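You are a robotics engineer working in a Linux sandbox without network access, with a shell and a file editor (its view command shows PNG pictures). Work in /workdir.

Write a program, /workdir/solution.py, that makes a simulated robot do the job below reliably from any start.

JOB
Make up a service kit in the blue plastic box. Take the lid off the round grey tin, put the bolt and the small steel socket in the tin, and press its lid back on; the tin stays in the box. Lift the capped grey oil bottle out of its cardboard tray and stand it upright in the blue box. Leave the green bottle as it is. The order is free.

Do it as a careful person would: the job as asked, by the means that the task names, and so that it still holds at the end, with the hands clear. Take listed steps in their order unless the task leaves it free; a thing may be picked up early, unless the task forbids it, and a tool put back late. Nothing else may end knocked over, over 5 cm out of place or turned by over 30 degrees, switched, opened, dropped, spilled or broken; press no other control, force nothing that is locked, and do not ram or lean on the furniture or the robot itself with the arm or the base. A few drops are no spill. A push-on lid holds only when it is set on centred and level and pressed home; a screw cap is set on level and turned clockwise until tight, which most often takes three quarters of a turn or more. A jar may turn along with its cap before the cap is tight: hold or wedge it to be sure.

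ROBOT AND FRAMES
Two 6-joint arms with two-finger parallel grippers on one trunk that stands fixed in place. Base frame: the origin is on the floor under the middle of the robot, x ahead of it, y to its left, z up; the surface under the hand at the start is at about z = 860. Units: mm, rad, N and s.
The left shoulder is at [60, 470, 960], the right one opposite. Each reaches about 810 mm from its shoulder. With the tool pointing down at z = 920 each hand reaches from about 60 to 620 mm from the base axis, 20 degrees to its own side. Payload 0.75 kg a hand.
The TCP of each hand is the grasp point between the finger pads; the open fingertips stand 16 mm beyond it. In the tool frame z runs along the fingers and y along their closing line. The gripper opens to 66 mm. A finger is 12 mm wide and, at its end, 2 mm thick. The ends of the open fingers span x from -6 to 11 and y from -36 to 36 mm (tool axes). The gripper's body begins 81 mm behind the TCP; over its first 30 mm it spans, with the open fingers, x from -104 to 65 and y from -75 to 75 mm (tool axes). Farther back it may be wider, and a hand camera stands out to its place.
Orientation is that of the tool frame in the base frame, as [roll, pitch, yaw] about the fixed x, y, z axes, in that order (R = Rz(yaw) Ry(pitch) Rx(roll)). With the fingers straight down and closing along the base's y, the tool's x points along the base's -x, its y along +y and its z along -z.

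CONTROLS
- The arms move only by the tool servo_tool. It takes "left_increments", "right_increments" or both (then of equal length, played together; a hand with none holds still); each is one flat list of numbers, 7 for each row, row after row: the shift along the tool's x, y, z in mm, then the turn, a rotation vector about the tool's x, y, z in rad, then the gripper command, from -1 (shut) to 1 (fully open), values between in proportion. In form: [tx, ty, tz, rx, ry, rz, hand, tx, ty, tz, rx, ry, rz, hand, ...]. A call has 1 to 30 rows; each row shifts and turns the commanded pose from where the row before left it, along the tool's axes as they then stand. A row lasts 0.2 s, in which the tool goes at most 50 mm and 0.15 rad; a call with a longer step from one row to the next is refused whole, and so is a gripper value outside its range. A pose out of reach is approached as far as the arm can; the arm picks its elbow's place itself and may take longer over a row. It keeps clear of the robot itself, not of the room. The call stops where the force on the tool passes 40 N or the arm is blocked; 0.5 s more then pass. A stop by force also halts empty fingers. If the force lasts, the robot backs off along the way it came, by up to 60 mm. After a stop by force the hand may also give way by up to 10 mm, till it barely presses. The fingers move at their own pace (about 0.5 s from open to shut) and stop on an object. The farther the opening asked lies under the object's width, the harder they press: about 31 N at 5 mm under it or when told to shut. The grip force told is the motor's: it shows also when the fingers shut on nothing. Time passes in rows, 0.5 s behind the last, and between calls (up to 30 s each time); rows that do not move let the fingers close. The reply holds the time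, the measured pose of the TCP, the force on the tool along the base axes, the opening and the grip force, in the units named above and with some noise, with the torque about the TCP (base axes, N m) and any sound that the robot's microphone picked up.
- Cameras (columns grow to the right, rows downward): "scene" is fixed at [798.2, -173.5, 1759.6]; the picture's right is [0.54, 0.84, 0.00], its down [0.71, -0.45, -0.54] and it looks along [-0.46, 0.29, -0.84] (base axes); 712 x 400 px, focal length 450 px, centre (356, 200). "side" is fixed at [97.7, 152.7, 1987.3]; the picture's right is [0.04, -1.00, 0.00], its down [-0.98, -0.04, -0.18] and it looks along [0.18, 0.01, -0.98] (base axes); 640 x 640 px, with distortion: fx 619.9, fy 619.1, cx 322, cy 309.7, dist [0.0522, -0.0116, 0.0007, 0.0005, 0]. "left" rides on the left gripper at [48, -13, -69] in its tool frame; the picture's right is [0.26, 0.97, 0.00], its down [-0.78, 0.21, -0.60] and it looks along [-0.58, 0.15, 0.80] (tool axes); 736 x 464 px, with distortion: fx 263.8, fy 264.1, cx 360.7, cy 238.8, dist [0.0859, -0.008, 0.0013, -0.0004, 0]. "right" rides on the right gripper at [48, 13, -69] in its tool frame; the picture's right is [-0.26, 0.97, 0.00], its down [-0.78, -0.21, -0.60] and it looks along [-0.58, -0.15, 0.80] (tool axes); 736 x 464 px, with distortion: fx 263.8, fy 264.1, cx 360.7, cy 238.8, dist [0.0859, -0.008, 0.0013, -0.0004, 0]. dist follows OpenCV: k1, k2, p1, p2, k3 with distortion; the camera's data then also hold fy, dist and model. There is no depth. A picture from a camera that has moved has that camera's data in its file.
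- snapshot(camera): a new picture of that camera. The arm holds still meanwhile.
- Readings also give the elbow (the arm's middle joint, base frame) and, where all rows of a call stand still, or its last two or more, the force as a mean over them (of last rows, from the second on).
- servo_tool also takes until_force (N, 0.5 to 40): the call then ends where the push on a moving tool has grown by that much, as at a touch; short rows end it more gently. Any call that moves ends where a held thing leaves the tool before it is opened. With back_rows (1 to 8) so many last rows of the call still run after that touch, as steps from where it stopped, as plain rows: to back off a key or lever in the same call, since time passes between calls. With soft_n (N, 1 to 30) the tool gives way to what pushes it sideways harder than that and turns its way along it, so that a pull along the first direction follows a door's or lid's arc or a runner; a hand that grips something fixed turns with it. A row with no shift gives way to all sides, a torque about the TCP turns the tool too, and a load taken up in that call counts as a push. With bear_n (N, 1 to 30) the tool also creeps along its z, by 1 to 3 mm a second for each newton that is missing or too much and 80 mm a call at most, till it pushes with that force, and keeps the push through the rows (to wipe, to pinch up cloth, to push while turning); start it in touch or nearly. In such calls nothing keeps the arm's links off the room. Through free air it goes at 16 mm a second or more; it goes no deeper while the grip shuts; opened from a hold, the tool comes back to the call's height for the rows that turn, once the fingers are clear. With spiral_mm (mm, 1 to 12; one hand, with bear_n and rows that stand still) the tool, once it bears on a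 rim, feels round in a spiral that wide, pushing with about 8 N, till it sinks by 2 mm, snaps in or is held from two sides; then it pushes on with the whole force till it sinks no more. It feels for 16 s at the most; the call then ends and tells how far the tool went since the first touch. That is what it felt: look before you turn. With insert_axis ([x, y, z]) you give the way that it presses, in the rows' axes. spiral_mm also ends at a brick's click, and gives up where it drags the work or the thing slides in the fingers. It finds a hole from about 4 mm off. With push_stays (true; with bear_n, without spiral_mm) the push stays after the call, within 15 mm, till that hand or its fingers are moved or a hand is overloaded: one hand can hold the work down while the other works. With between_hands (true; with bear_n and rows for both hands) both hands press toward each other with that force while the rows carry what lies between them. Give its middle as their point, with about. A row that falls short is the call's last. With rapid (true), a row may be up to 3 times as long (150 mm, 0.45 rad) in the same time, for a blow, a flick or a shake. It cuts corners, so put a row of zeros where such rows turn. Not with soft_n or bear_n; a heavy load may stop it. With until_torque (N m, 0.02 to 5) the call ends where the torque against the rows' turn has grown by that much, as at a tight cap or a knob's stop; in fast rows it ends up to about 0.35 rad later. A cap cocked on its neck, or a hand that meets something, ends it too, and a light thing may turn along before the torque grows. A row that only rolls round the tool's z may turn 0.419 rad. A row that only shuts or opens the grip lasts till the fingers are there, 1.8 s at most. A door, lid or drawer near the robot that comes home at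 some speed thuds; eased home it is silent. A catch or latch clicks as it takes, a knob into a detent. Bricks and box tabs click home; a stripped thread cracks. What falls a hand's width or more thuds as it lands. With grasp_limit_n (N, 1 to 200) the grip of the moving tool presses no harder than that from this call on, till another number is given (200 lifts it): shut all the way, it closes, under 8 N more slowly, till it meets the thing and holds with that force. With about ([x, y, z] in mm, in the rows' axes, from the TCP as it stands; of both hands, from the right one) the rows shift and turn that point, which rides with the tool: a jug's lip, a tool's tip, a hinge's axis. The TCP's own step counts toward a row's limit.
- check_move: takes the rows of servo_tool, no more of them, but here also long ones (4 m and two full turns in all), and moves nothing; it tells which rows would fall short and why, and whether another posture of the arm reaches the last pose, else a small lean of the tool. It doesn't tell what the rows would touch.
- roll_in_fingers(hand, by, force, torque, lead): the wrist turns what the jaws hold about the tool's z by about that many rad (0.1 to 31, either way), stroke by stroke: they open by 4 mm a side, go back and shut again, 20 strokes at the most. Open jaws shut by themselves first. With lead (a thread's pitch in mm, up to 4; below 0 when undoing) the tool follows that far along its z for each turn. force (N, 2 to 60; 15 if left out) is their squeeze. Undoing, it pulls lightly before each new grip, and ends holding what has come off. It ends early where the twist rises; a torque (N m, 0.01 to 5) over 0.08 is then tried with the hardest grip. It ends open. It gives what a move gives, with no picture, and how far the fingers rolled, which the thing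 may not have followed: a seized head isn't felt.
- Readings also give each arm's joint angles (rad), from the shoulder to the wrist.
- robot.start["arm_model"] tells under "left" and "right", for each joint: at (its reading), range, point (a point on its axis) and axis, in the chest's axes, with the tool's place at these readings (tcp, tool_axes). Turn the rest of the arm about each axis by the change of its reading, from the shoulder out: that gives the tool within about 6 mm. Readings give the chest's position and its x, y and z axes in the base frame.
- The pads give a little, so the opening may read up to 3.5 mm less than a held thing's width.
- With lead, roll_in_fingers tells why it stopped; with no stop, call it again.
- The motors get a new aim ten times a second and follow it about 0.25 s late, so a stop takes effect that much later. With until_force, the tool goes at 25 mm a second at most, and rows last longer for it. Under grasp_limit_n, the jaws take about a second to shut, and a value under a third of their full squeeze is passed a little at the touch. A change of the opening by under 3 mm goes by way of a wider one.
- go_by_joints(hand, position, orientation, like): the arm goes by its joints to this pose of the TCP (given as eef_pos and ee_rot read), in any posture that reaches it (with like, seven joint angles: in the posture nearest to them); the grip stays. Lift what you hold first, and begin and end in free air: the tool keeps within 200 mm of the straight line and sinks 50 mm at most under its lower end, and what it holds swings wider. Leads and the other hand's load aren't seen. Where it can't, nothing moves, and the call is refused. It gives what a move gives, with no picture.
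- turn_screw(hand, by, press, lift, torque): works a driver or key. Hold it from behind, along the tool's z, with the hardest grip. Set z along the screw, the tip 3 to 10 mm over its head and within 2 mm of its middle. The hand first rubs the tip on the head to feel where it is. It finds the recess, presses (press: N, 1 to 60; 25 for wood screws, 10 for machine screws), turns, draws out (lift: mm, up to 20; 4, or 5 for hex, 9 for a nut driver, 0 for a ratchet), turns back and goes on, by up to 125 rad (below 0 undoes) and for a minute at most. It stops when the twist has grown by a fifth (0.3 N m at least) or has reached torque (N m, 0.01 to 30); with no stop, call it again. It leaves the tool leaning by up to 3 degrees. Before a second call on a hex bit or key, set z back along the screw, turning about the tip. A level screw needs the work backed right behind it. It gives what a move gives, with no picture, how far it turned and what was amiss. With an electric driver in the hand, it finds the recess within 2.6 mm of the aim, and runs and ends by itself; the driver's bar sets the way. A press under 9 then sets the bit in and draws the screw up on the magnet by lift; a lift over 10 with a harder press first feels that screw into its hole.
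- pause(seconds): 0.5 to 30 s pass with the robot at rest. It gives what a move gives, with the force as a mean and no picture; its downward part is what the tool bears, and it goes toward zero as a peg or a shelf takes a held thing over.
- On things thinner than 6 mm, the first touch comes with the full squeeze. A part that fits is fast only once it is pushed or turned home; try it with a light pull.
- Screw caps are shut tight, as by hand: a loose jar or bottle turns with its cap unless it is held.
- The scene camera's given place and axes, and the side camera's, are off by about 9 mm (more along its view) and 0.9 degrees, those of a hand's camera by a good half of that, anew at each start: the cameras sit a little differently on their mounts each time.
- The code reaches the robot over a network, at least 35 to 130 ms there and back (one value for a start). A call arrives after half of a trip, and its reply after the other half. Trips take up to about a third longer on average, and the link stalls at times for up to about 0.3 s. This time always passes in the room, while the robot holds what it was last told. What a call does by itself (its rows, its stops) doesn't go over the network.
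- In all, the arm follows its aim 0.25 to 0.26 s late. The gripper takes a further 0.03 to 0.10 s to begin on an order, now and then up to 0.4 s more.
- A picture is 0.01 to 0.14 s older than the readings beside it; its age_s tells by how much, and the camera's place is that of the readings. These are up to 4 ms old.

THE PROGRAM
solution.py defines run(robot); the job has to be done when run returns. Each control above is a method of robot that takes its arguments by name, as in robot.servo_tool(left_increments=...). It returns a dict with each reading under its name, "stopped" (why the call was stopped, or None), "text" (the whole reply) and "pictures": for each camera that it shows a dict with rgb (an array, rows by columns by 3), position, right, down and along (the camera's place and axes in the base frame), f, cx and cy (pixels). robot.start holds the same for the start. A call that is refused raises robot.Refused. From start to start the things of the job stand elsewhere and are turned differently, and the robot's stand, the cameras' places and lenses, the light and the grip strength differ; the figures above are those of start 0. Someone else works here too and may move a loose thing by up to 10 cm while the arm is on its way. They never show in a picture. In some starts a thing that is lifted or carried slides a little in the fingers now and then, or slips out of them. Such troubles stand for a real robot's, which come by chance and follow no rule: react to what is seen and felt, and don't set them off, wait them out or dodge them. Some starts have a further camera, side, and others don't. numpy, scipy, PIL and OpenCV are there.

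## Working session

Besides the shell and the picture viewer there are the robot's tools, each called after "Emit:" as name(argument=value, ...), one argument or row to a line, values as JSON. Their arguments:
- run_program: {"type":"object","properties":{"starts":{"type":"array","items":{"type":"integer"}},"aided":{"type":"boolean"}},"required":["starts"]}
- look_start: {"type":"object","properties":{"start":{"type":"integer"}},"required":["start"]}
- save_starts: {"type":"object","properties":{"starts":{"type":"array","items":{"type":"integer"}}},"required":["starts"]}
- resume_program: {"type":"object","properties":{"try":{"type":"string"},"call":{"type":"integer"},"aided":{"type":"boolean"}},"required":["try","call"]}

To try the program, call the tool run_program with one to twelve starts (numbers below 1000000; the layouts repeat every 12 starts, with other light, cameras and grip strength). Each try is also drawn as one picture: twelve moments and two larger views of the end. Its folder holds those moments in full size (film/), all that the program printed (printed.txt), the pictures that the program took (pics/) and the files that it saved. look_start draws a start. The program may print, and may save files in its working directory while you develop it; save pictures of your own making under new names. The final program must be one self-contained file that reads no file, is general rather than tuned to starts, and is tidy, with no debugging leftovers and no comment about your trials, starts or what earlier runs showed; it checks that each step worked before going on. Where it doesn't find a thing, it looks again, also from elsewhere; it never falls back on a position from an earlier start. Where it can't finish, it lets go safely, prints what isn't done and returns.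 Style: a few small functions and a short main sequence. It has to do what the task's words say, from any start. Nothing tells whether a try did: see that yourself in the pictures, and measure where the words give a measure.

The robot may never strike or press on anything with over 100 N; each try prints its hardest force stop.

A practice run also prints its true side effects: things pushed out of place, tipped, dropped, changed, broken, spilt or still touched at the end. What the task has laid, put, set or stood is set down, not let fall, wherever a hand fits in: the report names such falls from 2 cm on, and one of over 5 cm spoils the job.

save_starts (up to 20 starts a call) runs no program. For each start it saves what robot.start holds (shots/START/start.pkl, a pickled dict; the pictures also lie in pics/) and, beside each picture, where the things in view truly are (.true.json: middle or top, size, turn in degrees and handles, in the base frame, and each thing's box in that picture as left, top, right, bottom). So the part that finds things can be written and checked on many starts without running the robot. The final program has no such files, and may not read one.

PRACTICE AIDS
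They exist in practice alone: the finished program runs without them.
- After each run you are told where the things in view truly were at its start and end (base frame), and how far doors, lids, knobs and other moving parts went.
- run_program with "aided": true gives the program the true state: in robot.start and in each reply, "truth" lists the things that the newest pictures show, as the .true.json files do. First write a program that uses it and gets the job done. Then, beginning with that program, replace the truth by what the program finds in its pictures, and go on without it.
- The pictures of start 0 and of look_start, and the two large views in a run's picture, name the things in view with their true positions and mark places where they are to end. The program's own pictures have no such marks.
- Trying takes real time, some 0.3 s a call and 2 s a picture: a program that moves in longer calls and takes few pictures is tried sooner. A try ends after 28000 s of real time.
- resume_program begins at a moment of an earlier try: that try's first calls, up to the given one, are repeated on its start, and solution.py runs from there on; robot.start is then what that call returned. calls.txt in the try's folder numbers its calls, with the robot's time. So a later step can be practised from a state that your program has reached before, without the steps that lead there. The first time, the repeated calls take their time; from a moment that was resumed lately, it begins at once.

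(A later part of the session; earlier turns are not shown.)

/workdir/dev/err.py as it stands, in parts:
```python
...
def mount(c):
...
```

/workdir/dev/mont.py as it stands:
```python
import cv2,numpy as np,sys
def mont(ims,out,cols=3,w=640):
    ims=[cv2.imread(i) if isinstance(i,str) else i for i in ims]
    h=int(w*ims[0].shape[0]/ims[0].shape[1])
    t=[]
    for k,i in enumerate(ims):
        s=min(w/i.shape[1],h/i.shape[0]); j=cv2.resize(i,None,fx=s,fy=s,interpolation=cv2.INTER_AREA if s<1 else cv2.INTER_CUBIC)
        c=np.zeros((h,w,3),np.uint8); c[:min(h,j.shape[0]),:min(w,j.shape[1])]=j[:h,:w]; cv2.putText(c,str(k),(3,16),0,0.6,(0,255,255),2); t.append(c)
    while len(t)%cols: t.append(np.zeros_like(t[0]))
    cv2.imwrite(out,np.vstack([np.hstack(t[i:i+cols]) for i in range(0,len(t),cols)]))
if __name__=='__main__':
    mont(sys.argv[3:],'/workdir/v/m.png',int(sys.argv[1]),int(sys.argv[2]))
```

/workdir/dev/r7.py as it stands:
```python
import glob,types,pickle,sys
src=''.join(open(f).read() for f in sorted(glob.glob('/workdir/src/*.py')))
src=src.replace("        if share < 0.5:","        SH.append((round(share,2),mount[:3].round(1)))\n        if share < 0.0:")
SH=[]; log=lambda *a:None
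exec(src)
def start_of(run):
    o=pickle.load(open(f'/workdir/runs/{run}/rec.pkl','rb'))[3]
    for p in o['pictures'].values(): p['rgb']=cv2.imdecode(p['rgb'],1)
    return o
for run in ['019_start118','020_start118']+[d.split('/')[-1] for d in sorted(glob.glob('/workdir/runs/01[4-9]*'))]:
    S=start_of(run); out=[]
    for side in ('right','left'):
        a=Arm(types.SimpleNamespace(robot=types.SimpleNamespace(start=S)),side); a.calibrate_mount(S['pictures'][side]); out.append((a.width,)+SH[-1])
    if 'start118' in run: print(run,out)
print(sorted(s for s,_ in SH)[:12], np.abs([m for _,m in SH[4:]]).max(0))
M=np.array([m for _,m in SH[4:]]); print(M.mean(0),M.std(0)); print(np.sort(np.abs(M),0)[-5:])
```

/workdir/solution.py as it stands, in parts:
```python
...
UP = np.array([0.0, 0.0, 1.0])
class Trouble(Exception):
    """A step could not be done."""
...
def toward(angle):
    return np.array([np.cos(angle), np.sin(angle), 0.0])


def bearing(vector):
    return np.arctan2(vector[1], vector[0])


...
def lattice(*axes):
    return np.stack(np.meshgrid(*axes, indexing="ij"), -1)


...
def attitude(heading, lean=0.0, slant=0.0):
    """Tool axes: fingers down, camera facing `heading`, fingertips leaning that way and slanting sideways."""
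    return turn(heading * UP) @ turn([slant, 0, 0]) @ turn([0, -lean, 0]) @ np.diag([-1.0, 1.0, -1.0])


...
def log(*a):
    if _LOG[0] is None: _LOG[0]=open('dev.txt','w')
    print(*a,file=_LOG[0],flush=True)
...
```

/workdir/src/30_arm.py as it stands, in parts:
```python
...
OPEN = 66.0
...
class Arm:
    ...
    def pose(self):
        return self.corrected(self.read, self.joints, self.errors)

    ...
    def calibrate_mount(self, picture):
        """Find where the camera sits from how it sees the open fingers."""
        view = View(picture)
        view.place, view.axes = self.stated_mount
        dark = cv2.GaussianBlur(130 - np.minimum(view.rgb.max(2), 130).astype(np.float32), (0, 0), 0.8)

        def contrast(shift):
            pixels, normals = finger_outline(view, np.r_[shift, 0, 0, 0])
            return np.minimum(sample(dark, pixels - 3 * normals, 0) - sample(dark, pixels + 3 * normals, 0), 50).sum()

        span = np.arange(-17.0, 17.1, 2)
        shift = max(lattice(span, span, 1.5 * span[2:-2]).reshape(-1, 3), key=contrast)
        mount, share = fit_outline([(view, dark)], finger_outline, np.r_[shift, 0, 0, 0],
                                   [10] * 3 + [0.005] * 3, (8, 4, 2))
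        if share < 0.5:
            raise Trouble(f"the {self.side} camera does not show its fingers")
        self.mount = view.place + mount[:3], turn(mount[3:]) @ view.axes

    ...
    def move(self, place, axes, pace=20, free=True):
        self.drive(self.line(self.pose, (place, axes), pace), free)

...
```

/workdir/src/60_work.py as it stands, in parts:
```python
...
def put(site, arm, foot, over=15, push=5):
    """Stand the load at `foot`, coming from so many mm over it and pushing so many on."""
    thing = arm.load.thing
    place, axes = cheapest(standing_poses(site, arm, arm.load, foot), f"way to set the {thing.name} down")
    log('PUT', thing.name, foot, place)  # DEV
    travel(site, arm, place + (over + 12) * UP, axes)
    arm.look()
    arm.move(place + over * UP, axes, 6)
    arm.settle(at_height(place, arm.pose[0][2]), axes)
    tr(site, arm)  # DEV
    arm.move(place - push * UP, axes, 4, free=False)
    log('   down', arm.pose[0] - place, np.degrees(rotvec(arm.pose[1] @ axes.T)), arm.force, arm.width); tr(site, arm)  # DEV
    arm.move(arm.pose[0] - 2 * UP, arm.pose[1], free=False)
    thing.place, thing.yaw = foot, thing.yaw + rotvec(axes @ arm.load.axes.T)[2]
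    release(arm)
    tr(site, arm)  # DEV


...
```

```bash
cd /workdir && python3 - <<'E'
def sub(p,a,b):
    s=open(p).read(); assert s.count(a)==1,(p,a); open(p,'w').write(s.replace(a,b))
A='src/30_arm.py'; W='src/60_work.py'
sub(A,'''        span = np.arange(-17.0, 17.1, 2)
        shift = max(lattice(span, span, 1.5 * span[2:-2]).reshape(-1, 3), key=contrast)
''','''        span = np.arange(-22.0, 23, 2)
        shift = max(lattice(span, span[4:-4], np.arange(-24, 25, 3)).reshape(-1, 3), key=darkness_step)
''')
sub(A,'        def contrast(shift):','        def darkness_step(shift):')
sub(A,'''        if share < 0.5:
            raise Trouble(f"the {self.side} camera does not show its fingers")''','''        if share < 0.5 or self.width < OPEN - 2:
            raise Trouble(f"the {self.side} camera does not show its open fingers")''')
sub(W,'''    arm.move(arm.pose[0] - 2 * UP, arm.pose[1], free=False)
    thing.place''','''    if abs(arm.pose[0][2] - place[2]) > 8:
        raise Trouble(f"the {thing.name} did not come to rest at the right height")
    arm.move(arm.pose[0] - 2 * UP, arm.pose[1], free=False)
    thing.place''')
E
cat > dev/final.sh <<'E'
#!/bin/bash
cd /workdir; cat src/*.py | grep -v '# DEV$' > solution.py; python3 -m py_compile solution.py
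awk 'length>120{print FILENAME": "FNR": "length}' solution.py; wc -l solution.py
python3 - <<'P'
import ast,re
s=open('/workdir/solution.py').read(); t=ast.parse(s)
names=[n.name for n in ast.walk(t) if isinstance(n,(ast.FunctionDef,ast.ClassDef))]+[x.id for n in t.body if isinstance(n,ast.Assign) for x in n.targets if isinstance(x,ast.Name)]+[a.asname or a.name for n in t.body if isinstance(n,(ast.Import,ast.ImportFrom)) for a in n.names]
print('unused:',[n for n in names if len(re.findall(r'\b'+n+r'\b',s))<2]); print('dev:',re.findall(r'\b(?:log|tr|miss_of|Recorder|open)\(',s.replace('np.log(','')))
P
E
bash dev/final.sh; awk 'length>120' solution.py; python3 dev/r7.py | tail -7 | head -2
```

```text
solution.py: 94: 129
solution.py: 337: 121
solution.py: 876: 124
solution.py: 898: 121
1219 solution.py
unused: []
dev: []
        _, labels, sizes, _ = cv2.connectedComponentsWithStats((brightness < 0.3 * np.percentile(brightness, 95)).view(np.uint8))
        angles = [bearing(wrist), pitch - crook, bend + crook, roll, np.arctan2(*hand[::2, 2]), np.arctan2(*hand[1, :2])]
    headings = thing.yaw + np.array([0, np.pi]) if lying else bearing(thing.place - arm.shoulder) + 0.3 * np.arange(-10, 11)
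    options = [wish] + [attitude(outward + swing, lean) for swing in (0, -0.7, 0.7) for lean in np.arange(0, 1.25, 0.15)]Traceback (most recent call last):
  File "/workdir/dev/r7.py", line 13, in <module>
    a=Arm(types.SimpleNamespace(robot=types.SimpleNamespace(start=S)),side); a.calibrate_mount(S['pictures'][side]); out.append((a.width,)+SH[-1])
                                                                                                                                           ~~^^^^
IndexError: list index out of range
```

```bash
cd /workdir && python3 - <<'E'
def sub(p,a,b):
    s=open(p).read(); assert s.count(a)==1,(p,a); open(p,'w').write(s.replace(a,b))
sub('src/20_view.py','''        _, labels, sizes, _ = cv2.connectedComponentsWithStats((brightness < 0.3 * np.percentile(brightness, 95)).view(np.uint8))
''','''        dark = brightness < 0.3 * np.percentile(brightness, 95)
        _, labels, sizes, _ = cv2.connectedComponentsWithStats(dark.view(np.uint8))
''')
sub('src/30_arm.py','''        angles = [bearing(wrist), pitch - crook, bend + crook, roll, np.arctan2(*hand[::2, 2]), np.arctan2(*hand[1, :2])]
        return angles * np.sign(hinges.sum(1))''','''        nod, spin = np.arctan2(*hand[::2, 2]), np.arctan2(*hand[1, :2])
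        return [bearing(wrist), pitch - crook, bend + crook, roll, nod, spin] * np.sign(hinges.sum(1))''')
sub('src/50_plan.py','''    headings = thing.yaw + np.array([0, np.pi]) if lying else bearing(thing.place - arm.shoulder) + 0.3 * np.arange(-10, 11)
''','''    outward = bearing(thing.place - arm.shoulder)
    headings = thing.yaw + np.array([0, np.pi]) if lying else outward + 0.3 * np.arange(-10, 11)
''')
sub('src/50_plan.py','''    options = [wish] + [attitude(outward + swing, lean) for swing in (0, -0.7, 0.7) for lean in np.arange(0, 1.25, 0.15)]
    poses = [(target - reach * axes[:, 2] - 0.15 * reach * toward(bearing(axes @ [-1, 0, 1])), axes)
             for axes in options for''','''    others = [attitude(outward + swing, lean) for swing in (0, -0.7, 0.7) for lean in np.arange(0, 1.25, 0.15)]
    poses = [(target - reach * axes[:, 2] - 0.15 * reach * toward(bearing(axes @ [-1, 0, 1])), axes)
             for axes in [wish, *others] for''')
sub('dev/r7.py','src.replace("        if share < 0.5:","        SH.append((round(share,2),mount[:3].round(1)))\\n        if share < 0.0:")','src.replace("        if share < 0.5 or","        SH.append((round(share,2),mount[:3].round(1)))\\n        if 0 and")')
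E
python3 dev/r7.py | tail -7 | cut -c1-250; bash dev/mk.sh none.py; timeout 300 python3 dev/dry.py 12 13 | grep -c "made up"; bash dev/final.sh; cp solution.py dev/final_v1.py
```

```text
[np.float64(0.49), np.float64(0.5), np.float64(0.65), np.float64(0.67), np.float64(0.69), np.float64(0.69), np.float64(0.78), np.float64(0.81), np.float64(0.82), np.float64(0.83), np.float64(0.88), np.float64(0.88)] [15.7  7.5 22. ]
[-4.32027027 -0.67567568 -1.64459459] [4.6251948  3.03990624 6.20627716]
[[10.6  5.4 12.6]
 [10.7  5.4 12.6]
 [11.2  7.1 13.7]
 [14.7  7.3 16.6]
 [15.7  7.5 22. ]]
0
1221 solution.py
unused: []
dev: []
```

Emit:
run_program(
  starts=[1201,1202,1203,1204,1205,1206,1207,1208,1209,1210,1211,1212],
)

```text
start 1201: the program ran to its end; ended at 664 s after 247 calls; force stops 0; side effects: none; picture: runs/021_start1201/film.png
truly, at the start (base frame, mm): bolt tin middle [450.0, -130.0, 899.0], turned -90.0 degrees; bolt middle [238.0, 106.0, 869.0], turned -40.0 degrees; socket middle [284.0, 189.0, 874.0], turned 162.0 degrees; slideway oil bottle middle [469.0, 192.0, 974.0], turned 110.0 degrees; box top [450.0, -70.0, 864.0], turned -90.0 degrees; coolant bottle middle [473.0, 486.0, 974.0], turned -110.0 degrees; lid middle [469.0, 192.0, 1078.0], turned 110.0 degrees; lid middle [450.0, -130.0, 942.0], turned -90.0 degrees; parts box middle [450.0, -70.0, 897.0], turned -90.0 degrees; spare cardboard tray middle [430.0, 340.0, 886.0], turned 0.0 degrees; inspection card middle [595.0, -190.0, 860.0], turned -86.0 degrees; lid middle [473.0, 486.0, 1078.0], turned -110.0 degrees; sanding block middle [640.0, -50.0, 875.0], turned -5.0 degrees
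truly, at the end (base frame, mm): bolt tin middle [452.0, -128.0, 899.0], turned -90.0 degrees; slideway oil bottle middle [447.0, -10.0, 975.0], turned 93.0 degrees; box top [450.0, -70.0, 864.0], turned -90.0 degrees; coolant bottle middle [473.0, 486.0, 974.0], turned -110.0 degrees; lid middle [473.0, 486.0, 1078.0], turned -110.0 degrees; tarnished aluminium block middle [330.0, -500.0, 870.0], turned -90.0 degrees; spare cardboard tray middle [430.0, 340.0, 886.0], turned 0.0 degrees; aluminium block middle [450.0, -500.0, 870.0], turned -90.0 degrees; lid middle [452.0, -128.0, 942.0], turned -90.0 degrees; aluminium block middle [597.0, 436.0, 908.0], turned -90.0 degrees
truly, parts that move: degreaser bottle trigger turns from 0 (shut) to 20 (open) degrees: -0 at the start, -0 to -0 on the way, -0 at the end; bench scale tare button slides from 0 (shut) to 2 (open) mm: -0 at the start, -0 to -0 on the way, -0 at the end
The kit is made up.

start 1202: the program ran to its end; ended at 1091 s after 333 calls; force stops 0; side effects: none; picture: runs/021_start1202/film.png
truly, at the start (base frame, mm): bolt tin middle [450.0, -180.0, 899.0], turned -90.0 degrees; bolt middle [240.0, -39.0, 869.0], turned 136.0 degrees; socket middle [272.0, 84.0, 874.0], turned -7.0 degrees; slideway oil bottle middle [482.0, 224.0, 974.0], turned -68.0 degrees; box top [450.0, -120.0, 864.0], turned -90.0 degrees; coolant bottle middle [473.0, 383.0, 974.0], turned -41.0 degrees; lid middle [450.0, -180.0, 942.0], turned -90.0 degrees; lid middle [482.0, 224.0, 1078.0], turned -68.0 degrees; parts box middle [450.0, -120.0, 897.0], turned -90.0 degrees; spare cardboard tray middle [430.0, 290.0, 886.0], turned 0.0 degrees; lid middle [473.0, 383.0, 1078.0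], turned -42.0 degrees; inspection card middle [595.0, -240.0, 860.0], turned -86.0 degrees; tarnished aluminium block middle [330.0, -550.0, 870.0], turned -90.0 degrees; aluminium block middle [597.0, 285.0, 908.0], turned -90.0 degrees; sanding block middle [640.0, -100.0, 875.0], turned -5.0 degrees
truly, at the end (base frame, mm): bolt tin middle [448.0, -178.0, 899.0], turned -92.0 degrees; socket middle [272.0, 84.0, 874.0], turned -7.0 degrees; slideway oil bottle middle [451.0, -57.0, 975.0], turned -91.0 degrees; box top [450.0, -120.0, 864.0], turned -90.0 degrees; coolant bottle middle [473.0, 383.0, 974.0], turned -42.0 degrees; lid middle [473.0, 383.0, 1078.0], turned -42.0 degrees; tarnished aluminium block middle [330.0, -550.0, 870.0], turned -90.0 degrees; spare cardboard tray middle [430.0, 290.0, 886.0], turned 0.0 degrees; aluminium block middle [450.0, -550.0, 870.0], turned -90.0 degrees; lid middle [448.0, -179.0, 941.0], turned -93.0 degrees; lid middle [451.0, -57.0, 1079.0], turned -91.0 degrees; aluminium block middle [597.0, 386.0, 908.0], turned -90.0 degrees
truly, parts that move: degreaser bottle trigger turns from 0 (shut) to 20 (open) degrees: -0 at the start, -0 to -0 on the way, -0 at the end; bench scale tare button slides from 0 (shut) to 2 (open) mm: -0 at the start, -0 to -0 on the way, -0 at the end
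Trouble: the socket is not to be seen.
Trouble: the socket is not to be seen.
Trouble: the socket is not to be seen.
Trouble: the socket is not to be seen.
Trouble: the socket is not to be seen.
Trouble: the socket is not to be seen.
Not done: the socket in the tin.

start 1203: the program ran to its end; ended at 536 s after 197 calls; force stops 0; side effects: none; picture: runs/021_start1203/film.png
truly, at the start (base frame, mm): bolt tin middle [450.0, -180.0, 899.0], turned -90.0 degrees; bolt middle [254.0, 43.0, 869.0], turned 81.0 degrees; socket middle [249.0, 155.0, 874.0], turned 84.0 degrees; slideway oil bottle middle [434.0, 207.0, 974.0], turned 41.0 degrees; box top [450.0, -120.0, 864.0], turned -90.0 degrees; coolant bottle middle [465.0, 408.0, 974.0], turned -51.0 degrees; lid middle [434.0, 207.0, 1078.0], turned 41.0 degrees; lid middle [450.0, -180.0, 942.0], turned -90.0 degrees; parts box middle [450.0, -120.0, 897.0], turned -90.0 degrees; spare cardboard tray middle [430.0, 290.0, 886.0], turned 0.0 degrees; lid middle [465.0, 408.0, 1078.0], turned -51.0 degrees; aluminium block middle [597.0, 285.0, 908.0], turned -90.0 degrees; aluminium block middle [597.0, 284.0, 889.0], turned -90.0 degrees; inspection card middle [595.0, -240.0, 860.0], turned -86.0 degrees
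truly, at the end (base frame, mm): bolt tin middle [452.0, -179.0, 899.0], turned -90.0 degrees; slideway oil bottle middle [453.0, -61.0, 975.0], turned 23.0 degrees; box top [450.0, -120.0, 864.0], turned -90.0 degrees; coolant bottle middle [465.0, 408.0, 974.0], turned -51.0 degrees; lid middle [465.0, 408.0, 1078.0], turned -51.0 degrees; tarnished aluminium block middle [330.0, -550.0, 870.0], turned -90.0 degrees; spare cardboard tray middle [430.0, 290.0, 886.0], turned 0.0 degrees; aluminium block middle [450.0, -550.0, 870.0], turned -90.0 degrees; lid middle [452.0, -179.0, 942.0], turned -90.0 degrees; lid middle [453.0, -61.0, 1079.0], turned 23.0 degrees; aluminium block middle [597.0, 385.0, 908.0], turned -90.0 degrees
truly, parts that move: degreaser bottle trigger turns from 0 (shut) to 20 (open) degrees: -0 at the start, -0 to -0 on the way, -0 at the end; bench scale tare button slides from 0 (shut) to 2 (open) mm: -0 at the start, -0 to -0 on the way, -0 at the end
The kit is made up.

start 1204: the program ran to its end; ended at 1020 s after 353 calls; force stops 0; side effects: none; picture: runs/021_start1204/film.png
truly, at the start (base frame, mm): bolt tin middle [450.0, -130.0, 899.0], turned -90.0 degrees; bolt middle [281.0, 27.0, 869.0], turned -82.0 degrees; socket middle [246.0, 145.0, 874.0], turned 17.0 degrees; slideway oil bottle middle [450.0, 170.0, 974.0], turned -173.0 degrees; box top [450.0, -70.0, 864.0], turned -90.0 degrees; coolant bottle middle [436.0, 299.0, 974.0], turned 89.0 degrees; lid middle [450.0, 170.0, 1078.0], turned -173.0 degrees; lid middle [436.0, 299.0, 1078.0], turned 89.0 degrees; lid middle [450.0, -130.0, 942.0], turned -90.0 degrees; parts box middle [450.0, -70.0, 897.0], turned -90.0 degrees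; spare cardboard tray middle [430.0, 340.0, 886.0], turned 0.0 degrees; inspection card middle [595.0, -190.0, 860.0], turned -86.0 degrees
truly, at the end (base frame, mm): bolt tin middle [451.0, -131.0, 899.0], turned -90.0 degrees; slideway oil bottle middle [453.0, -9.0, 975.0], turned 140.0 degrees; box top [450.0, -70.0, 864.0], turned -90.0 degrees; coolant bottle middle [436.0, 299.0, 974.0], turned 89.0 degrees; lid middle [436.0, 299.0, 1078.0], turned 89.0 degrees; tarnished aluminium block middle [330.0, -500.0, 870.0], turned -90.0 degrees; spare cardboard tray middle [430.0, 340.0, 886.0], turned 0.0 degrees; aluminium block middle [450.0, -500.0, 870.0], turned -90.0 degrees; lid middle [451.0, -131.0, 942.0], turned -92.0 degrees
truly, parts that move: degreaser bottle trigger turns from 0 (shut) to 20 (open) degrees: -0 at the start, -0 to -0 on the way, -0 at the end; bench scale tare button slides from 0 (shut) to 2 (open) mm: -0 at the start, -0 to -0 on the way, -0 at the end
Trouble: the socket slipped out of the fingers.
Trouble: the oil bottle slipped out of the fingers.
Trouble: the oil bottle slipped out of the fingers.
The kit is made up.

start 1205: the program ran to its end; ended at 675 s after 233 calls; force stops 0; side effects: none; picture: runs/021_start1205/film.png
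truly, at the start (base frame, mm): bolt tin middle [446.0, -178.0, 899.0], turned -88.0 degrees; bolt middle [237.0, 56.0, 869.0], turned -38.0 degrees; socket middle [406.0, 128.0, 874.0], turned 146.0 degrees; slideway oil bottle middle [400.0, 240.0, 974.0], turned -42.0 degrees; box top [444.0, -118.0, 864.0], turned -88.0 degrees; coolant bottle middle [392.0, 549.0, 974.0], turned -113.0 degrees; lid middle [400.0, 240.0, 1078.0], turned -42.0 degrees; lid middle [446.0, -178.0, 942.0], turned -88.0 degrees; parts box middle [444.0, -118.0, 897.0], turned -88.0 degrees; spare cardboard tray middle [430.0, 390.0, 886.0], turned 0.0 degrees; inspection card middle [595.0, -140.0, 860.0], turned -86.0 degrees; tarnished aluminium block middle [330.0, -450.0, 870.0], turned -90.0 degrees; sanding block middle [640.0, 0.0, 875.0], turned -5.0 degrees
truly, at the end (base frame, mm): bolt tin middle [447.0, -177.0, 899.0], turned -87.0 degrees; slideway oil bottle middle [441.0, -64.0, 975.0], turned -62.0 degrees; box top [444.0, -118.0, 864.0], turned -88.0 degrees; coolant bottle middle [392.0, 549.0, 974.0], turned -113.0 degrees; lid middle [392.0, 549.0, 1078.0], turned -113.0 degrees; tarnished aluminium block middle [330.0, -450.0, 870.0], turned -90.0 degrees; spare cardboard tray middle [430.0, 390.0, 886.0], turned 0.0 degrees; aluminium block middle [450.0, -450.0, 870.0], turned -90.0 degrees; lid middle [447.0, -177.0, 942.0], turned -87.0 degrees; lid middle [441.0, -64.0, 1079.0], turned -62.0 degrees; aluminium block middle [597.0, 385.0, 908.0], turned -90.0 degrees; aluminium block middle [597.0, 486.0, 908.0], turned -90.0 degrees
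truly, parts that move: degreaser bottle trigger turns from 0 (shut) to 20 (open) degrees: -0 at the start, -0 to -0 on the way, -0 at the end; bench scale tare button slides from 0 (shut) to 2 (open) mm: -0 at the start, -0 to -0 on the way, -0 at the end
The kit is made up.

start 1206: the program ran to its end; ended at 524 s after 192 calls; force stops 0; side effects: none; picture: runs/021_start1206/film.png
truly, at the start (base frame, mm): bolt tin middle [445.0, -151.0, 899.0], turned -87.0 degrees; bolt middle [263.0, -27.0, 869.0], turned -120.0 degrees; socket middle [284.0, 44.0, 874.0], turned -17.0 degrees; slideway oil bottle middle [456.0, 252.0, 974.0], turned -20.0 degrees; box top [442.0, -91.0, 864.0], turned -87.0 degrees; coolant bottle middle [466.0, 479.0, 974.0], turned -106.0 degrees; lid middle [445.0, -151.0, 942.0], turned -87.0 degrees; lid middle [456.0, 252.0, 1078.0], turned -20.0 degrees; parts box middle [442.0, -91.0, 897.0], turned -87.0 degrees; spare cardboard tray middle [430.0, 340.0, 886.0], turned 0.0 degrees; inspection card middle [595.0, -190.0, 860.0], turned -86.0 degrees
truly, at the end (base frame, mm): bolt tin middle [449.0, -149.0, 899.0], turned -87.0 degrees; slideway oil bottle middle [439.0, -31.0, 975.0], turned -43.0 degrees; box top [442.0, -91.0, 864.0], turned -87.0 degrees; coolant bottle middle [466.0, 479.0, 974.0], turned -106.0 degrees; lid middle [466.0, 479.0, 1078.0], turned -106.0 degrees; tarnished aluminium block middle [330.0, -500.0, 870.0], turned -90.0 degrees; spare cardboard tray middle [430.0, 340.0, 886.0], turned 0.0 degrees; aluminium block middle [450.0, -500.0, 870.0], turned -90.0 degrees; lid middle [449.0, -149.0, 942.0], turned -87.0 degrees; aluminium block middle [597.0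, 435.0, 908.0], turned -90.0 degrees; lid middle [439.0, -31.0, 1079.0], turned -43.0 degrees
truly, parts that move: degreaser bottle trigger turns from 0 (shut) to 20 (open) degrees: -0 at the start, -0 to -0 on the way, -0 at the end; bench scale tare button slides from 0 (shut) to 2 (open) mm: -0 at the start, -0 to -0 on the way, -0 at the end
The kit is made up.

start 1207: the program ran to its end; ended at 618 s after 237 calls; force stops 0; side effects: none; picture: runs/021_start1207/film.png
truly, at the start (base frame, mm): bolt tin middle [459.0, -44.0, 899.0], turned 101.0 degrees; bolt middle [279.0, 56.0, 869.0], turned 101.0 degrees; socket middle [275.0, 145.0, 874.0], turned -90.0 degrees; slideway oil bottle middle [463.0, 242.0, 974.0], turned -44.0 degrees; box top [470.0, -103.0, 864.0], turned 101.0 degrees; coolant bottle middle [505.0, 410.0, 974.0], turned 163.0 degrees; lid middle [463.0, 242.0, 1078.0], turned -44.0 degrees; lid middle [459.0, -44.0, 942.0], turned 101.0 degrees; parts box middle [470.0, -103.0, 897.0], turned 101.0 degrees; lid middle [505.0, 410.0, 1078.0], turned 163.0 degrees; spare cardboard tray middle [480.0, 390.0, 886.0], turned 0.0 degrees; tarnished aluminium block middle [380.0, -450.0, 870.0], turned -90.0 degrees
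truly, at the end (base frame, mm): bolt tin middle [468.0, -45.0, 899.0], turned 101.0 degrees; slideway oil bottle middle [480.0, -166.0, 975.0], turned -99.0 degrees; box top [470.0, -103.0, 864.0], turned 101.0 degrees; coolant bottle middle [505.0, 410.0, 974.0], turned 163.0 degrees; lid middle [505.0, 410.0, 1078.0], turned 163.0 degrees; tarnished aluminium block middle [380.0, -450.0, 870.0], turned -90.0 degrees; lid middle [480.0, -166.0, 1079.0], turned -99.0 degrees; spare cardboard tray middle [480.0, 390.0, 886.0], turned 0.0 degrees; aluminium block middle [500.0, -450.0, 870.0], turned -90.0 degrees
truly, parts that move: degreaser bottle trigger turns from 0 (shut) to 20 (open) degrees: -0 at the start, -0 to -0 on the way, -0 at the end; bench scale tare button slides from 0 (shut) to 2 (open) mm: -0 at the start, -0 to -0 on the way, -0 at the end
The kit is made up.

start 1208: the program ran to its end; ended at 672 s after 239 calls; force stops 0; side effects: none; picture: runs/021_start1208/film.png
truly, at the start (base frame, mm): bolt tin middle [450.0, -130.0, 899.0], turned -90.0 degrees; bolt middle [300.0, -129.0, 869.0], turned 101.0 degrees; socket middle [265.0, 152.0, 874.0], turned -155.0 degrees; slideway oil bottle middle [401.0, 284.0, 974.0], turned 122.0 degrees; box top [450.0, -70.0, 864.0], turned -90.0 degrees; coolant bottle middle [436.0, 449.0, 974.0], turned -96.0 degrees; lid middle [401.0, 284.0, 1078.0], turned 122.0 degrees; lid middle [450.0, -130.0, 942.0], turned -90.0 degrees; parts box middle [450.0, -70.0, 897.0], turned -90.0 degrees; spare cardboard tray middle [430.0, 340.0, 886.0], turned 0.0 degrees; inspection card middle [595.0, -190.0, 860.0], turned -86.0 degrees; lid middle [436.0, 449.0, 1078.0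], turned -96.0 degrees; tarnished aluminium block middle [330.0, -500.0, 870.0], turned -90.0 degrees; aluminium block middle [450.0, -500.0, 870.0], turned -90.0 degrees
truly, at the end (base frame, mm): bolt tin middle [453.0, -129.0, 899.0], turned -90.0 degrees; slideway oil bottle middle [458.0, -15.0, 975.0], turned 100.0 degrees; box top [450.0, -70.0, 864.0], turned -90.0 degrees; coolant bottle middle [436.0, 449.0, 974.0], turned -96.0 degrees; lid middle [436.0, 449.0, 1078.0], turned -96.0 degrees; tarnished aluminium block middle [330.0, -500.0, 870.0], turned -90.0 degrees; spare cardboard tray middle [430.0, 340.0, 886.0], turned 0.0 degrees; aluminium block middle [450.0, -500.0, 870.0], turned -90.0 degrees; lid middle [453.0, -129.0, 942.0], turned -90.0 degrees; aluminium block middle [597.0, 435.0, 908.0], turned -90.0 degrees
truly, parts that move: degreaser bottle trigger turns from 0 (shut) to 20 (open) degrees: -0 at the start, -0 to -0 on the way, -0 at the end; bench scale tare button slides from 0 (shut) to 2 (open) mm: -0 at the start, -0 to -0 on the way, -0 at the end
Trouble: the bolt is not where it should be.
The kit is made up.

start 1209: the program ran to its end; ended at 655 s after 224 calls; force stops 0; side effects: none; picture: runs/021_start1209/film.png
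truly, at the start (base frame, mm): bolt tin middle [450.0, -130.0, 899.0], turned -90.0 degrees; bolt middle [241.0, -3.0, 869.0], turned -121.0 degrees; socket middle [280.0, -68.0, 874.0], turned 166.0 degrees; slideway oil bottle middle [444.0, 250.0, 974.0], turned -143.0 degrees; box top [450.0, -70.0, 864.0], turned -90.0 degrees; coolant bottle middle [421.0, 365.0, 974.0], turned 178.0 degrees; lid middle [444.0, 250.0, 1078.0], turned -143.0 degrees; lid middle [450.0, -130.0, 942.0], turned -90.0 degrees; lid middle [421.0, 365.0, 1078.0], turned 178.0 degrees; parts box middle [450.0, -70.0, 897.0], turned -90.0 degrees; spare cardboard tray middle [430.0, 340.0, 886.0], turned 0.0 degrees; inspection card middle [595.0, -190.0, 860.0], turned -86.0 degrees; tarnished aluminium block middle [330.0, -500.0, 870.0], turned -90.0 degrees; sanding block middle [640.0, -50.0, 875.0], turned -5.0 degrees
truly, at the end (base frame, mm): bolt tin middle [458.0, -130.0, 899.0], turned -94.0 degrees; slideway oil bottle middle [456.0, -5.0, 975.0], turned -179.0 degrees; box top [450.0, -70.0, 864.0], turned -90.0 degrees; coolant bottle middle [421.0, 365.0, 974.0], turned 178.0 degrees; lid middle [421.0, 365.0, 1078.0], turned 178.0 degrees; tarnished aluminium block middle [330.0, -500.0, 870.0], turned -90.0 degrees; spare cardboard tray middle [430.0, 340.0, 886.0], turned 0.0 degrees; aluminium block middle [450.0, -500.0, 870.0], turned -90.0 degrees; lid middle [458.0, -130.0, 942.0], turned -92.0 degrees
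truly, parts that move: degreaser bottle trigger turns from 0 (shut) to 20 (open) degrees: -0 at the start, -0 to -0 on the way, -0 at the end; bench scale tare button slides from 0 (shut) to 2 (open) mm: -0 at the start, -0 to -0 on the way, -0 at the end
Trouble: the socket is not where it should be.
The kit is made up.

start 1210: the program ran to its end; ended at 561 s after 190 calls; force stops 0; side effects: none; picture: runs/021_start1210/film.png
truly, at the start (base frame, mm): bolt tin middle [500.0, -130.0, 899.0], turned -90.0 degrees; bolt middle [323.0, -111.0, 869.0], turned 142.0 degrees; socket middle [356.0, -52.0, 874.0], turned 153.0 degrees; slideway oil bottle middle [500.0, 194.0, 974.0], turned -97.0 degrees; box top [500.0, -70.0, 864.0], turned -90.0 degrees; coolant bottle middle [461.0, 379.0, 974.0], turned 52.0 degrees; lid middle [500.0, 194.0, 1078.0], turned -97.0 degrees; lid middle [500.0, -130.0, 942.0], turned -90.0 degrees; parts box middle [500.0, -70.0, 897.0], turned -90.0 degrees; tarnished aluminium block middle [380.0, -500.0, 870.0], turned -90.0 degrees; lid middle [461.0, 379.0, 1078.0], turned 52.0 degrees; aluminium block middle [500.0, -500.0, 870.0], turned -90.0 degrees; spare cardboard tray middle [480.0, 340.0, 886.0], turned 0.0 degrees
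truly, at the end (base frame, mm): bolt tin middle [505.0, -127.0, 899.0], turned -90.0 degrees; slideway oil bottle middle [498.0, -8.0, 975.0], turned -111.0 degrees; box top [500.0, -70.0, 864.0], turned -90.0 degrees; coolant bottle middle [461.0, 379.0, 974.0], turned 52.0 degrees; lid middle [461.0, 379.0, 1078.0], turned 52.0 degrees; tarnished aluminium block middle [380.0, -500.0, 870.0], turned -90.0 degrees; spare cardboard tray middle [480.0, 340.0, 886.0], turned 0.0 degrees; aluminium block middle [500.0, -500.0, 870.0], turned -90.0 degrees
truly, parts that move: degreaser bottle trigger turns from 0 (shut) to 20 (open) degrees: -0 at the start, -0 to -0 on the way, -0 at the end; bench scale tare button slides from 0 (shut) to 2 (open) mm: -0 at the start, -0 to -0 on the way, -0 at the end
The kit is made up.

start 1211: the program ran to its end; ended at 536 s after 209 calls; force stops 0; side effects: none; picture: runs/021_start1211/film.png
truly, at the start (base frame, mm): bolt tin middle [450.0, -130.0, 899.0], turned -90.0 degrees; bolt middle [307.0, -130.0, 869.0], turned 104.0 degrees; socket middle [275.0, 25.0, 874.0], turned -179.0 degrees; slideway oil bottle middle [477.0, 179.0, 974.0], turned 102.0 degrees; box top [450.0, -70.0, 864.0], turned -90.0 degrees; coolant bottle middle [457.0, 364.0, 974.0], turned 169.0 degrees; lid middle [477.0, 179.0, 1078.0], turned 101.0 degrees; lid middle [450.0, -130.0, 942.0], turned -90.0 degrees; parts box middle [450.0, -70.0, 897.0], turned -90.0 degrees; lid middle [457.0, 364.0, 1078.0], turned 169.0 degrees; spare cardboard tray middle [430.0, 340.0, 886.0], turned 0.0 degrees; inspection card middle [595.0, -190.0, 860.0], turned -86.0 degrees; tarnished aluminium block middle [330.0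, -500.0, 870.0], turned -90.0 degrees; aluminium block middle [450.0, -500.0, 870.0], turned -90.0 degrees; sanding block middle [640.0, -50.0, 875.0], turned -5.0 degrees
truly, at the end (base frame, mm): bolt tin middle [453.0, -127.0, 899.0], turned -90.0 degrees; slideway oil bottle middle [456.0, -8.0, 975.0], turned 84.0 degrees; box top [450.0, -70.0, 864.0], turned -90.0 degrees; coolant bottle middle [457.0, 364.0, 974.0], turned 169.0 degrees; lid middle [457.0, 364.0, 1078.0], turned 169.0 degrees; tarnished aluminium block middle [330.0, -500.0, 870.0], turned -90.0 degrees; spare cardboard tray middle [430.0, 340.0, 886.0], turned 0.0 degrees; aluminium block middle [450.0, -500.0, 870.0], turned -90.0 degrees; lid middle [453.0, -127.0, 942.0], turned -90.0 degrees
truly, parts that move: degreaser bottle trigger turns from 0 (shut) to 20 (open) degrees: -0 at the start, -0 to -0 on the way, -0 at the end; bench scale tare button slides from 0 (shut) to 2 (open) mm: -0 at the start, -0 to -0 on the way, -0 at the end
The kit is made up.

start 1212: the program ran to its end; ended at 547 s after 212 calls; force stops 0; side effects: none; picture: runs/021_start1212/film.png
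truly, at the start (base frame, mm): bolt tin middle [450.0, -130.0, 899.0], turned -90.0 degrees; bolt middle [275.0, -54.0, 869.0], turned -31.0 degrees; socket middle [259.0, 136.0, 874.0], turned -120.0 degrees; slideway oil bottle middle [443.0, 230.0, 974.0], turned -92.0 degrees; box top [450.0, -70.0, 864.0], turned -90.0 degrees; coolant bottle middle [464.0, 490.0, 974.0], turned -131.0 degrees; lid middle [443.0, 230.0, 1078.0], turned -92.0 degrees; lid middle [450.0, -130.0, 942.0], turned -90.0 degrees; parts box middle [450.0, -70.0, 897.0], turned -90.0 degrees; inspection card middle [595.0, -190.0, 860.0], turned -86.0 degrees; spare cardboard tray middle [430.0, 340.0, 886.0], turned 0.0 degrees; tarnished aluminium block middle [330.0, -500.0, 870.0], turned -90.0 degrees; sanding block middle [640.0, -50.0, 875.0], turned -5.0 degrees; aluminium block middle [450.0, -500.0, 870.0], turned -90.0 degrees; lid middle [464.0, 490.0, 1078.0], turned -131.0 degrees
truly, at the end (base frame, mm): bolt tin middle [451.0, -130.0, 899.0], turned -90.0 degrees; slideway oil bottle middle [453.0, -12.0, 975.0], turned -108.0 degrees; box top [450.0, -70.0, 864.0], turned -90.0 degrees; coolant bottle middle [464.0, 490.0, 974.0], turned -131.0 degrees; lid middle [464.0, 490.0, 1078.0], turned -131.0 degrees; tarnished aluminium block middle [330.0, -500.0, 870.0], turned -90.0 degrees; spare cardboard tray middle [430.0, 340.0, 886.0], turned 0.0 degrees; aluminium block middle [450.0, -500.0, 870.0], turned -90.0 degrees; lid middle [451.0, -130.0, 942.0], turned -91.0 degrees; aluminium block middle [597.0, 436.0, 908.0], turned -90.0 degrees
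truly, parts that move: degreaser bottle trigger turns from 0 (shut) to 20 (open) degrees: -0 at the start, -0 to -0 on the way, -0 at the end; bench scale tare button slides from 0 (shut) to 2 (open) mm: -0 at the start, -0 to -0 on the way, -0 at the end
The kit is made up.
```

```bash
cd /workdir; ls runs/021_start1202/pics | head -30 | tr '\n' ' '; cat runs/021_start1202/pics/$(ls runs/021_start1202/pics | grep json | sed -n 5p) | head -c 700; echo; P=$(ls runs/021_start1202/pics/*.png | sed -n '4,13p'); echo $P; python3 dev/mont.py 3 500 $P
```

```text
000_left.json 000_left.png 000_right.json 000_right.png 000_scene.json 000_scene.png 000_side.json 000_side.png 004_right.json 004_right.png 007_right.json 007_right.png 010_right.json 010_right.png 014_right.json 014_right.png 018_left.json 018_left.png 021_left.json 021_left.png 024_left.json 024_left.png 028_left.json 028_left.png 029_scene.json 029_scene.png 030_side.json 030_side.png 036_right.json 036_right.png {"position": [270.5, -145.6, 1187.4], "right": [-0.8154, 0.5752, -0.0653], "down": [0.4189, 0.6642, 0.6192], "along": [0.3995, 0.4775, -0.7825], "f": 263.8, "cx": 360.7, "cy": 238.8, "fy": 264.1, "dist": [0.0859, -0.008, 0.0013, -0.0004, 0], "model": "radial", "age_s": 0.027}
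runs/021_start1202/pics/000_side.png runs/021_start1202/pics/004_right.png runs/021_start1202/pics/007_right.png runs/021_start1202/pics/010_right.png runs/021_start1202/pics/014_right.png runs/021_start1202/pics/018_left.png runs/021_start1202/pics/021_left.png runs/021_start1202/pics/024_left.png runs/021_start1202/pics/028_left.png runs/021_start1202/pics/029_scene.png
```

View /workdir/v/m.png

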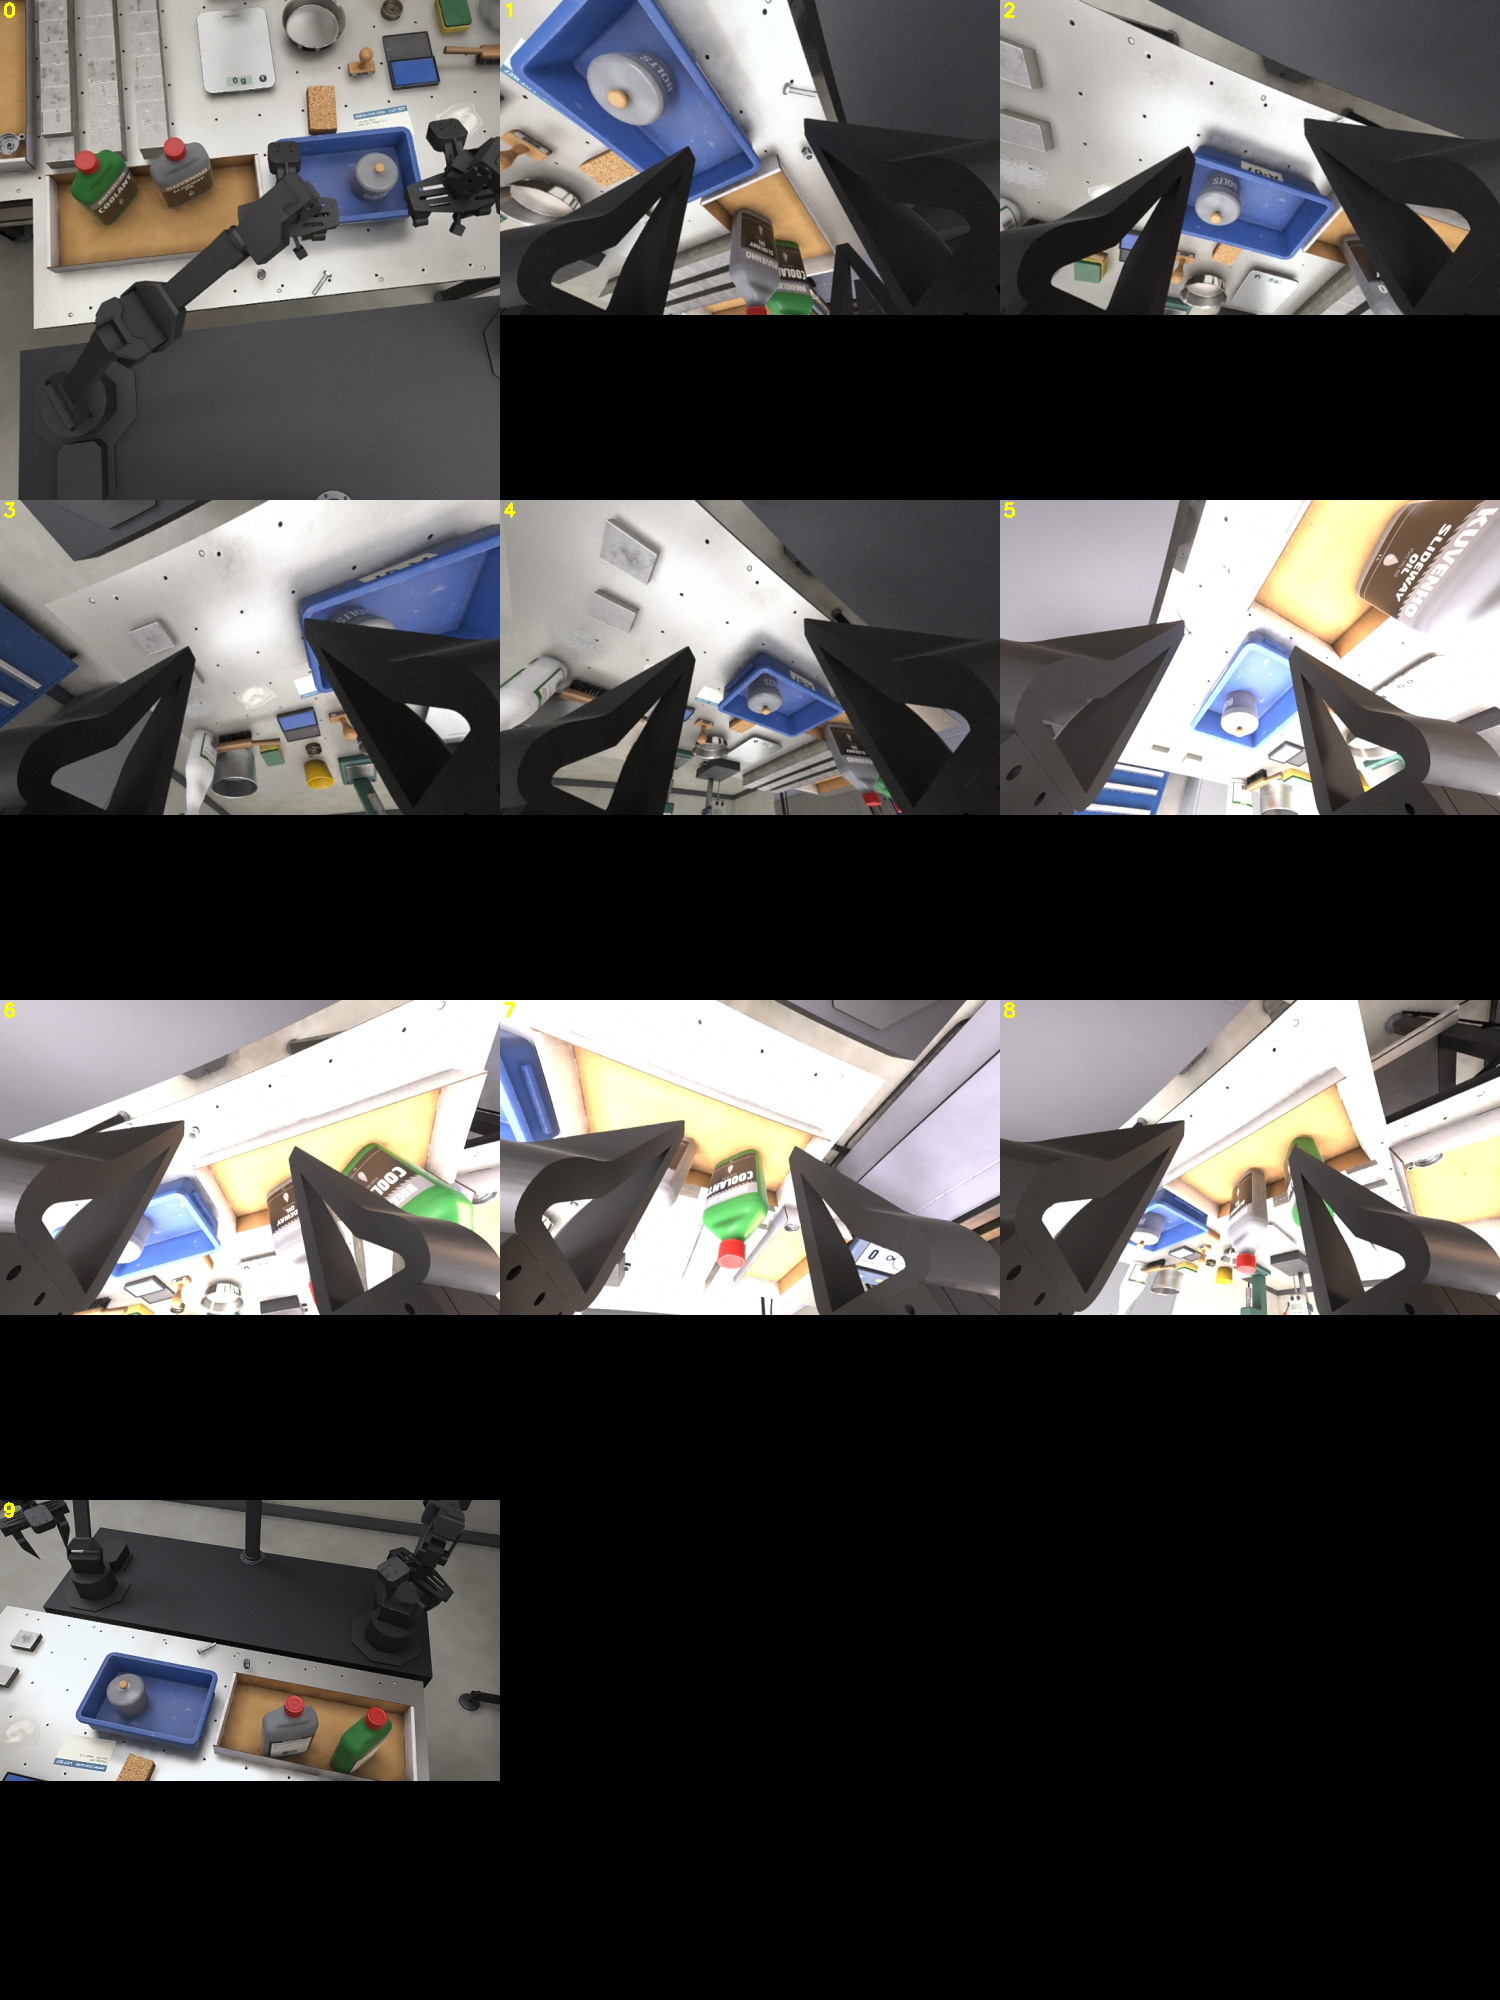

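Emit:
save_starts(
  starts=[1202,2001,2002,2003,2004,2005,2006,2007,2008,2009,2010,2011,2012,2013,2014,2015,2016,2017,2018,2019],
)

```text
shots/1202: start.pkl, pics/000_scene.true.json, pics/000_right.true.json, pics/000_left.true.json, pics/000_side.true.json
shots/2001: start.pkl, pics/000_scene.true.json, pics/000_right.true.json, pics/000_left.true.json, pics/000_side.true.json
shots/2002: start.pkl, pics/000_scene.true.json, pics/000_right.true.json, pics/000_left.true.json, pics/000_side.true.json
shots/2003: start.pkl, pics/000_scene.true.json, pics/000_right.true.json, pics/000_left.true.json, pics/000_side.true.json
shots/2004: start.pkl, pics/000_scene.true.json, pics/000_right.true.json, pics/000_left.true.json, pics/000_side.true.json
shots/2005: start.pkl, pics/000_scene.true.json, pics/000_right.true.json, pics/000_left.true.json, pics/000_side.true.json
shots/2006: start.pkl, pics/000_scene.true.json, pics/000_right.true.json, pics/000_left.true.json, pics/000_side.true.json
shots/2007: start.pkl, pics/000_scene.true.json, pics/000_right.true.json, pics/000_left.true.json, pics/000_side.true.json
shots/2008: start.pkl, pics/000_scene.true.json, pics/000_right.true.json, pics/000_left.true.json, pics/000_side.true.json
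shots/2009: start.pkl, pics/000_scene.true.json, pics/000_right.true.json, pics/000_left.true.json, pics/000_side.true.json
shots/2010: start.pkl, pics/000_scene.true.json, pics/000_right.true.json, pics/000_left.true.json, pics/000_side.true.json
shots/2011: start.pkl, pics/000_scene.true.json, pics/000_right.true.json, pics/000_left.true.json, pics/000_side.true.json
shots/2012: start.pkl, pics/000_scene.true.json, pics/000_right.true.json, pics/000_left.true.json, pics/000_side.true.json
shots/2013: start.pkl, pics/000_scene.true.json, pics/000_right.true.json, pics/000_left.true.json, pics/000_side.true.json
shots/2014: start.pkl, pics/000_scene.true.json, pics/000_right.true.json, pics/000_left.true.json, pics/000_side.true.json
shots/2015: start.pkl, pics/000_scene.true.json, pics/000_right.true.json, pics/000_left.true.json, pics/000_side.true.json
shots/2016: start.pkl, pics/000_scene.true.json, pics/000_right.true.json, pics/000_left.true.json, pics/000_side.true.json
shots/2017: start.pkl, pics/000_scene.true.json, pics/000_right.true.json, pics/000_left.true.json, pics/000_side.true.json
shots/2018: start.pkl, pics/000_scene.true.json, pics/000_right.true.json, pics/000_left.true.json, pics/000_side.true.json
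shots/2019: start.pkl, pics/000_scene.true.json, pics/000_right.true.json, pics/000_left.true.json, pics/000_side.true.json
```

Emit:
save_starts(
  starts=[2020,2021,2022,2023,2024,2025,2026,2027,2028,2029,2030,2031,2032,2033,2034,2035,2036,2037,2038,2039],
)

```text
shots/2020: start.pkl, pics/000_scene.true.json, pics/000_right.true.json, pics/000_left.true.json, pics/000_side.true.json
shots/2021: start.pkl, pics/000_scene.true.json, pics/000_right.true.json, pics/000_left.true.json, pics/000_side.true.json
shots/2022: start.pkl, pics/000_scene.true.json, pics/000_right.true.json, pics/000_left.true.json, pics/000_side.true.json
shots/2023: start.pkl, pics/000_scene.true.json, pics/000_right.true.json, pics/000_left.true.json, pics/000_side.true.json
shots/2024: start.pkl, pics/000_scene.true.json, pics/000_right.true.json, pics/000_left.true.json, pics/000_side.true.json
shots/2025: start.pkl, pics/000_scene.true.json, pics/000_right.true.json, pics/000_left.true.json, pics/000_side.true.json
shots/2026: start.pkl, pics/000_scene.true.json, pics/000_right.true.json, pics/000_left.true.json, pics/000_side.true.json
shots/2027: start.pkl, pics/000_scene.true.json, pics/000_right.true.json, pics/000_left.true.json, pics/000_side.true.json
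shots/2028: start.pkl, pics/000_scene.true.json, pics/000_right.true.json, pics/000_left.true.json, pics/000_side.true.json
shots/2029: start.pkl, pics/000_scene.true.json, pics/000_right.true.json, pics/000_left.true.json, pics/000_side.true.json
shots/2030: start.pkl, pics/000_scene.true.json, pics/000_right.true.json, pics/000_left.true.json, pics/000_side.true.json
shots/2031: start.pkl, pics/000_scene.true.json, pics/000_right.true.json, pics/000_left.true.json, pics/000_side.true.json
shots/2032: start.pkl, pics/000_scene.true.json, pics/000_right.true.json, pics/000_left.true.json, pics/000_side.true.json
shots/2033: start.pkl, pics/000_scene.true.json, pics/000_right.true.json, pics/000_left.true.json, pics/000_side.true.json
shots/2034: start.pkl, pics/000_scene.true.json, pics/000_right.true.json, pics/000_left.true.json, pics/000_side.true.json
shots/2035: start.pkl, pics/000_scene.true.json, pics/000_right.true.json, pics/000_left.true.json, pics/000_side.true.json
shots/2036: start.pkl, pics/000_scene.true.json, pics/000_right.true.json, pics/000_left.true.json, pics/000_side.true.json
shots/2037: start.pkl, pics/000_scene.true.json, pics/000_right.true.json, pics/000_left.true.json, pics/000_side.true.json
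shots/2038: start.pkl, pics/000_scene.true.json, pics/000_right.true.json, pics/000_left.true.json, pics/000_side.true.json
shots/2039: start.pkl, pics/000_scene.true.json, pics/000_right.true.json, pics/000_left.true.json, pics/000_side.true.json
```

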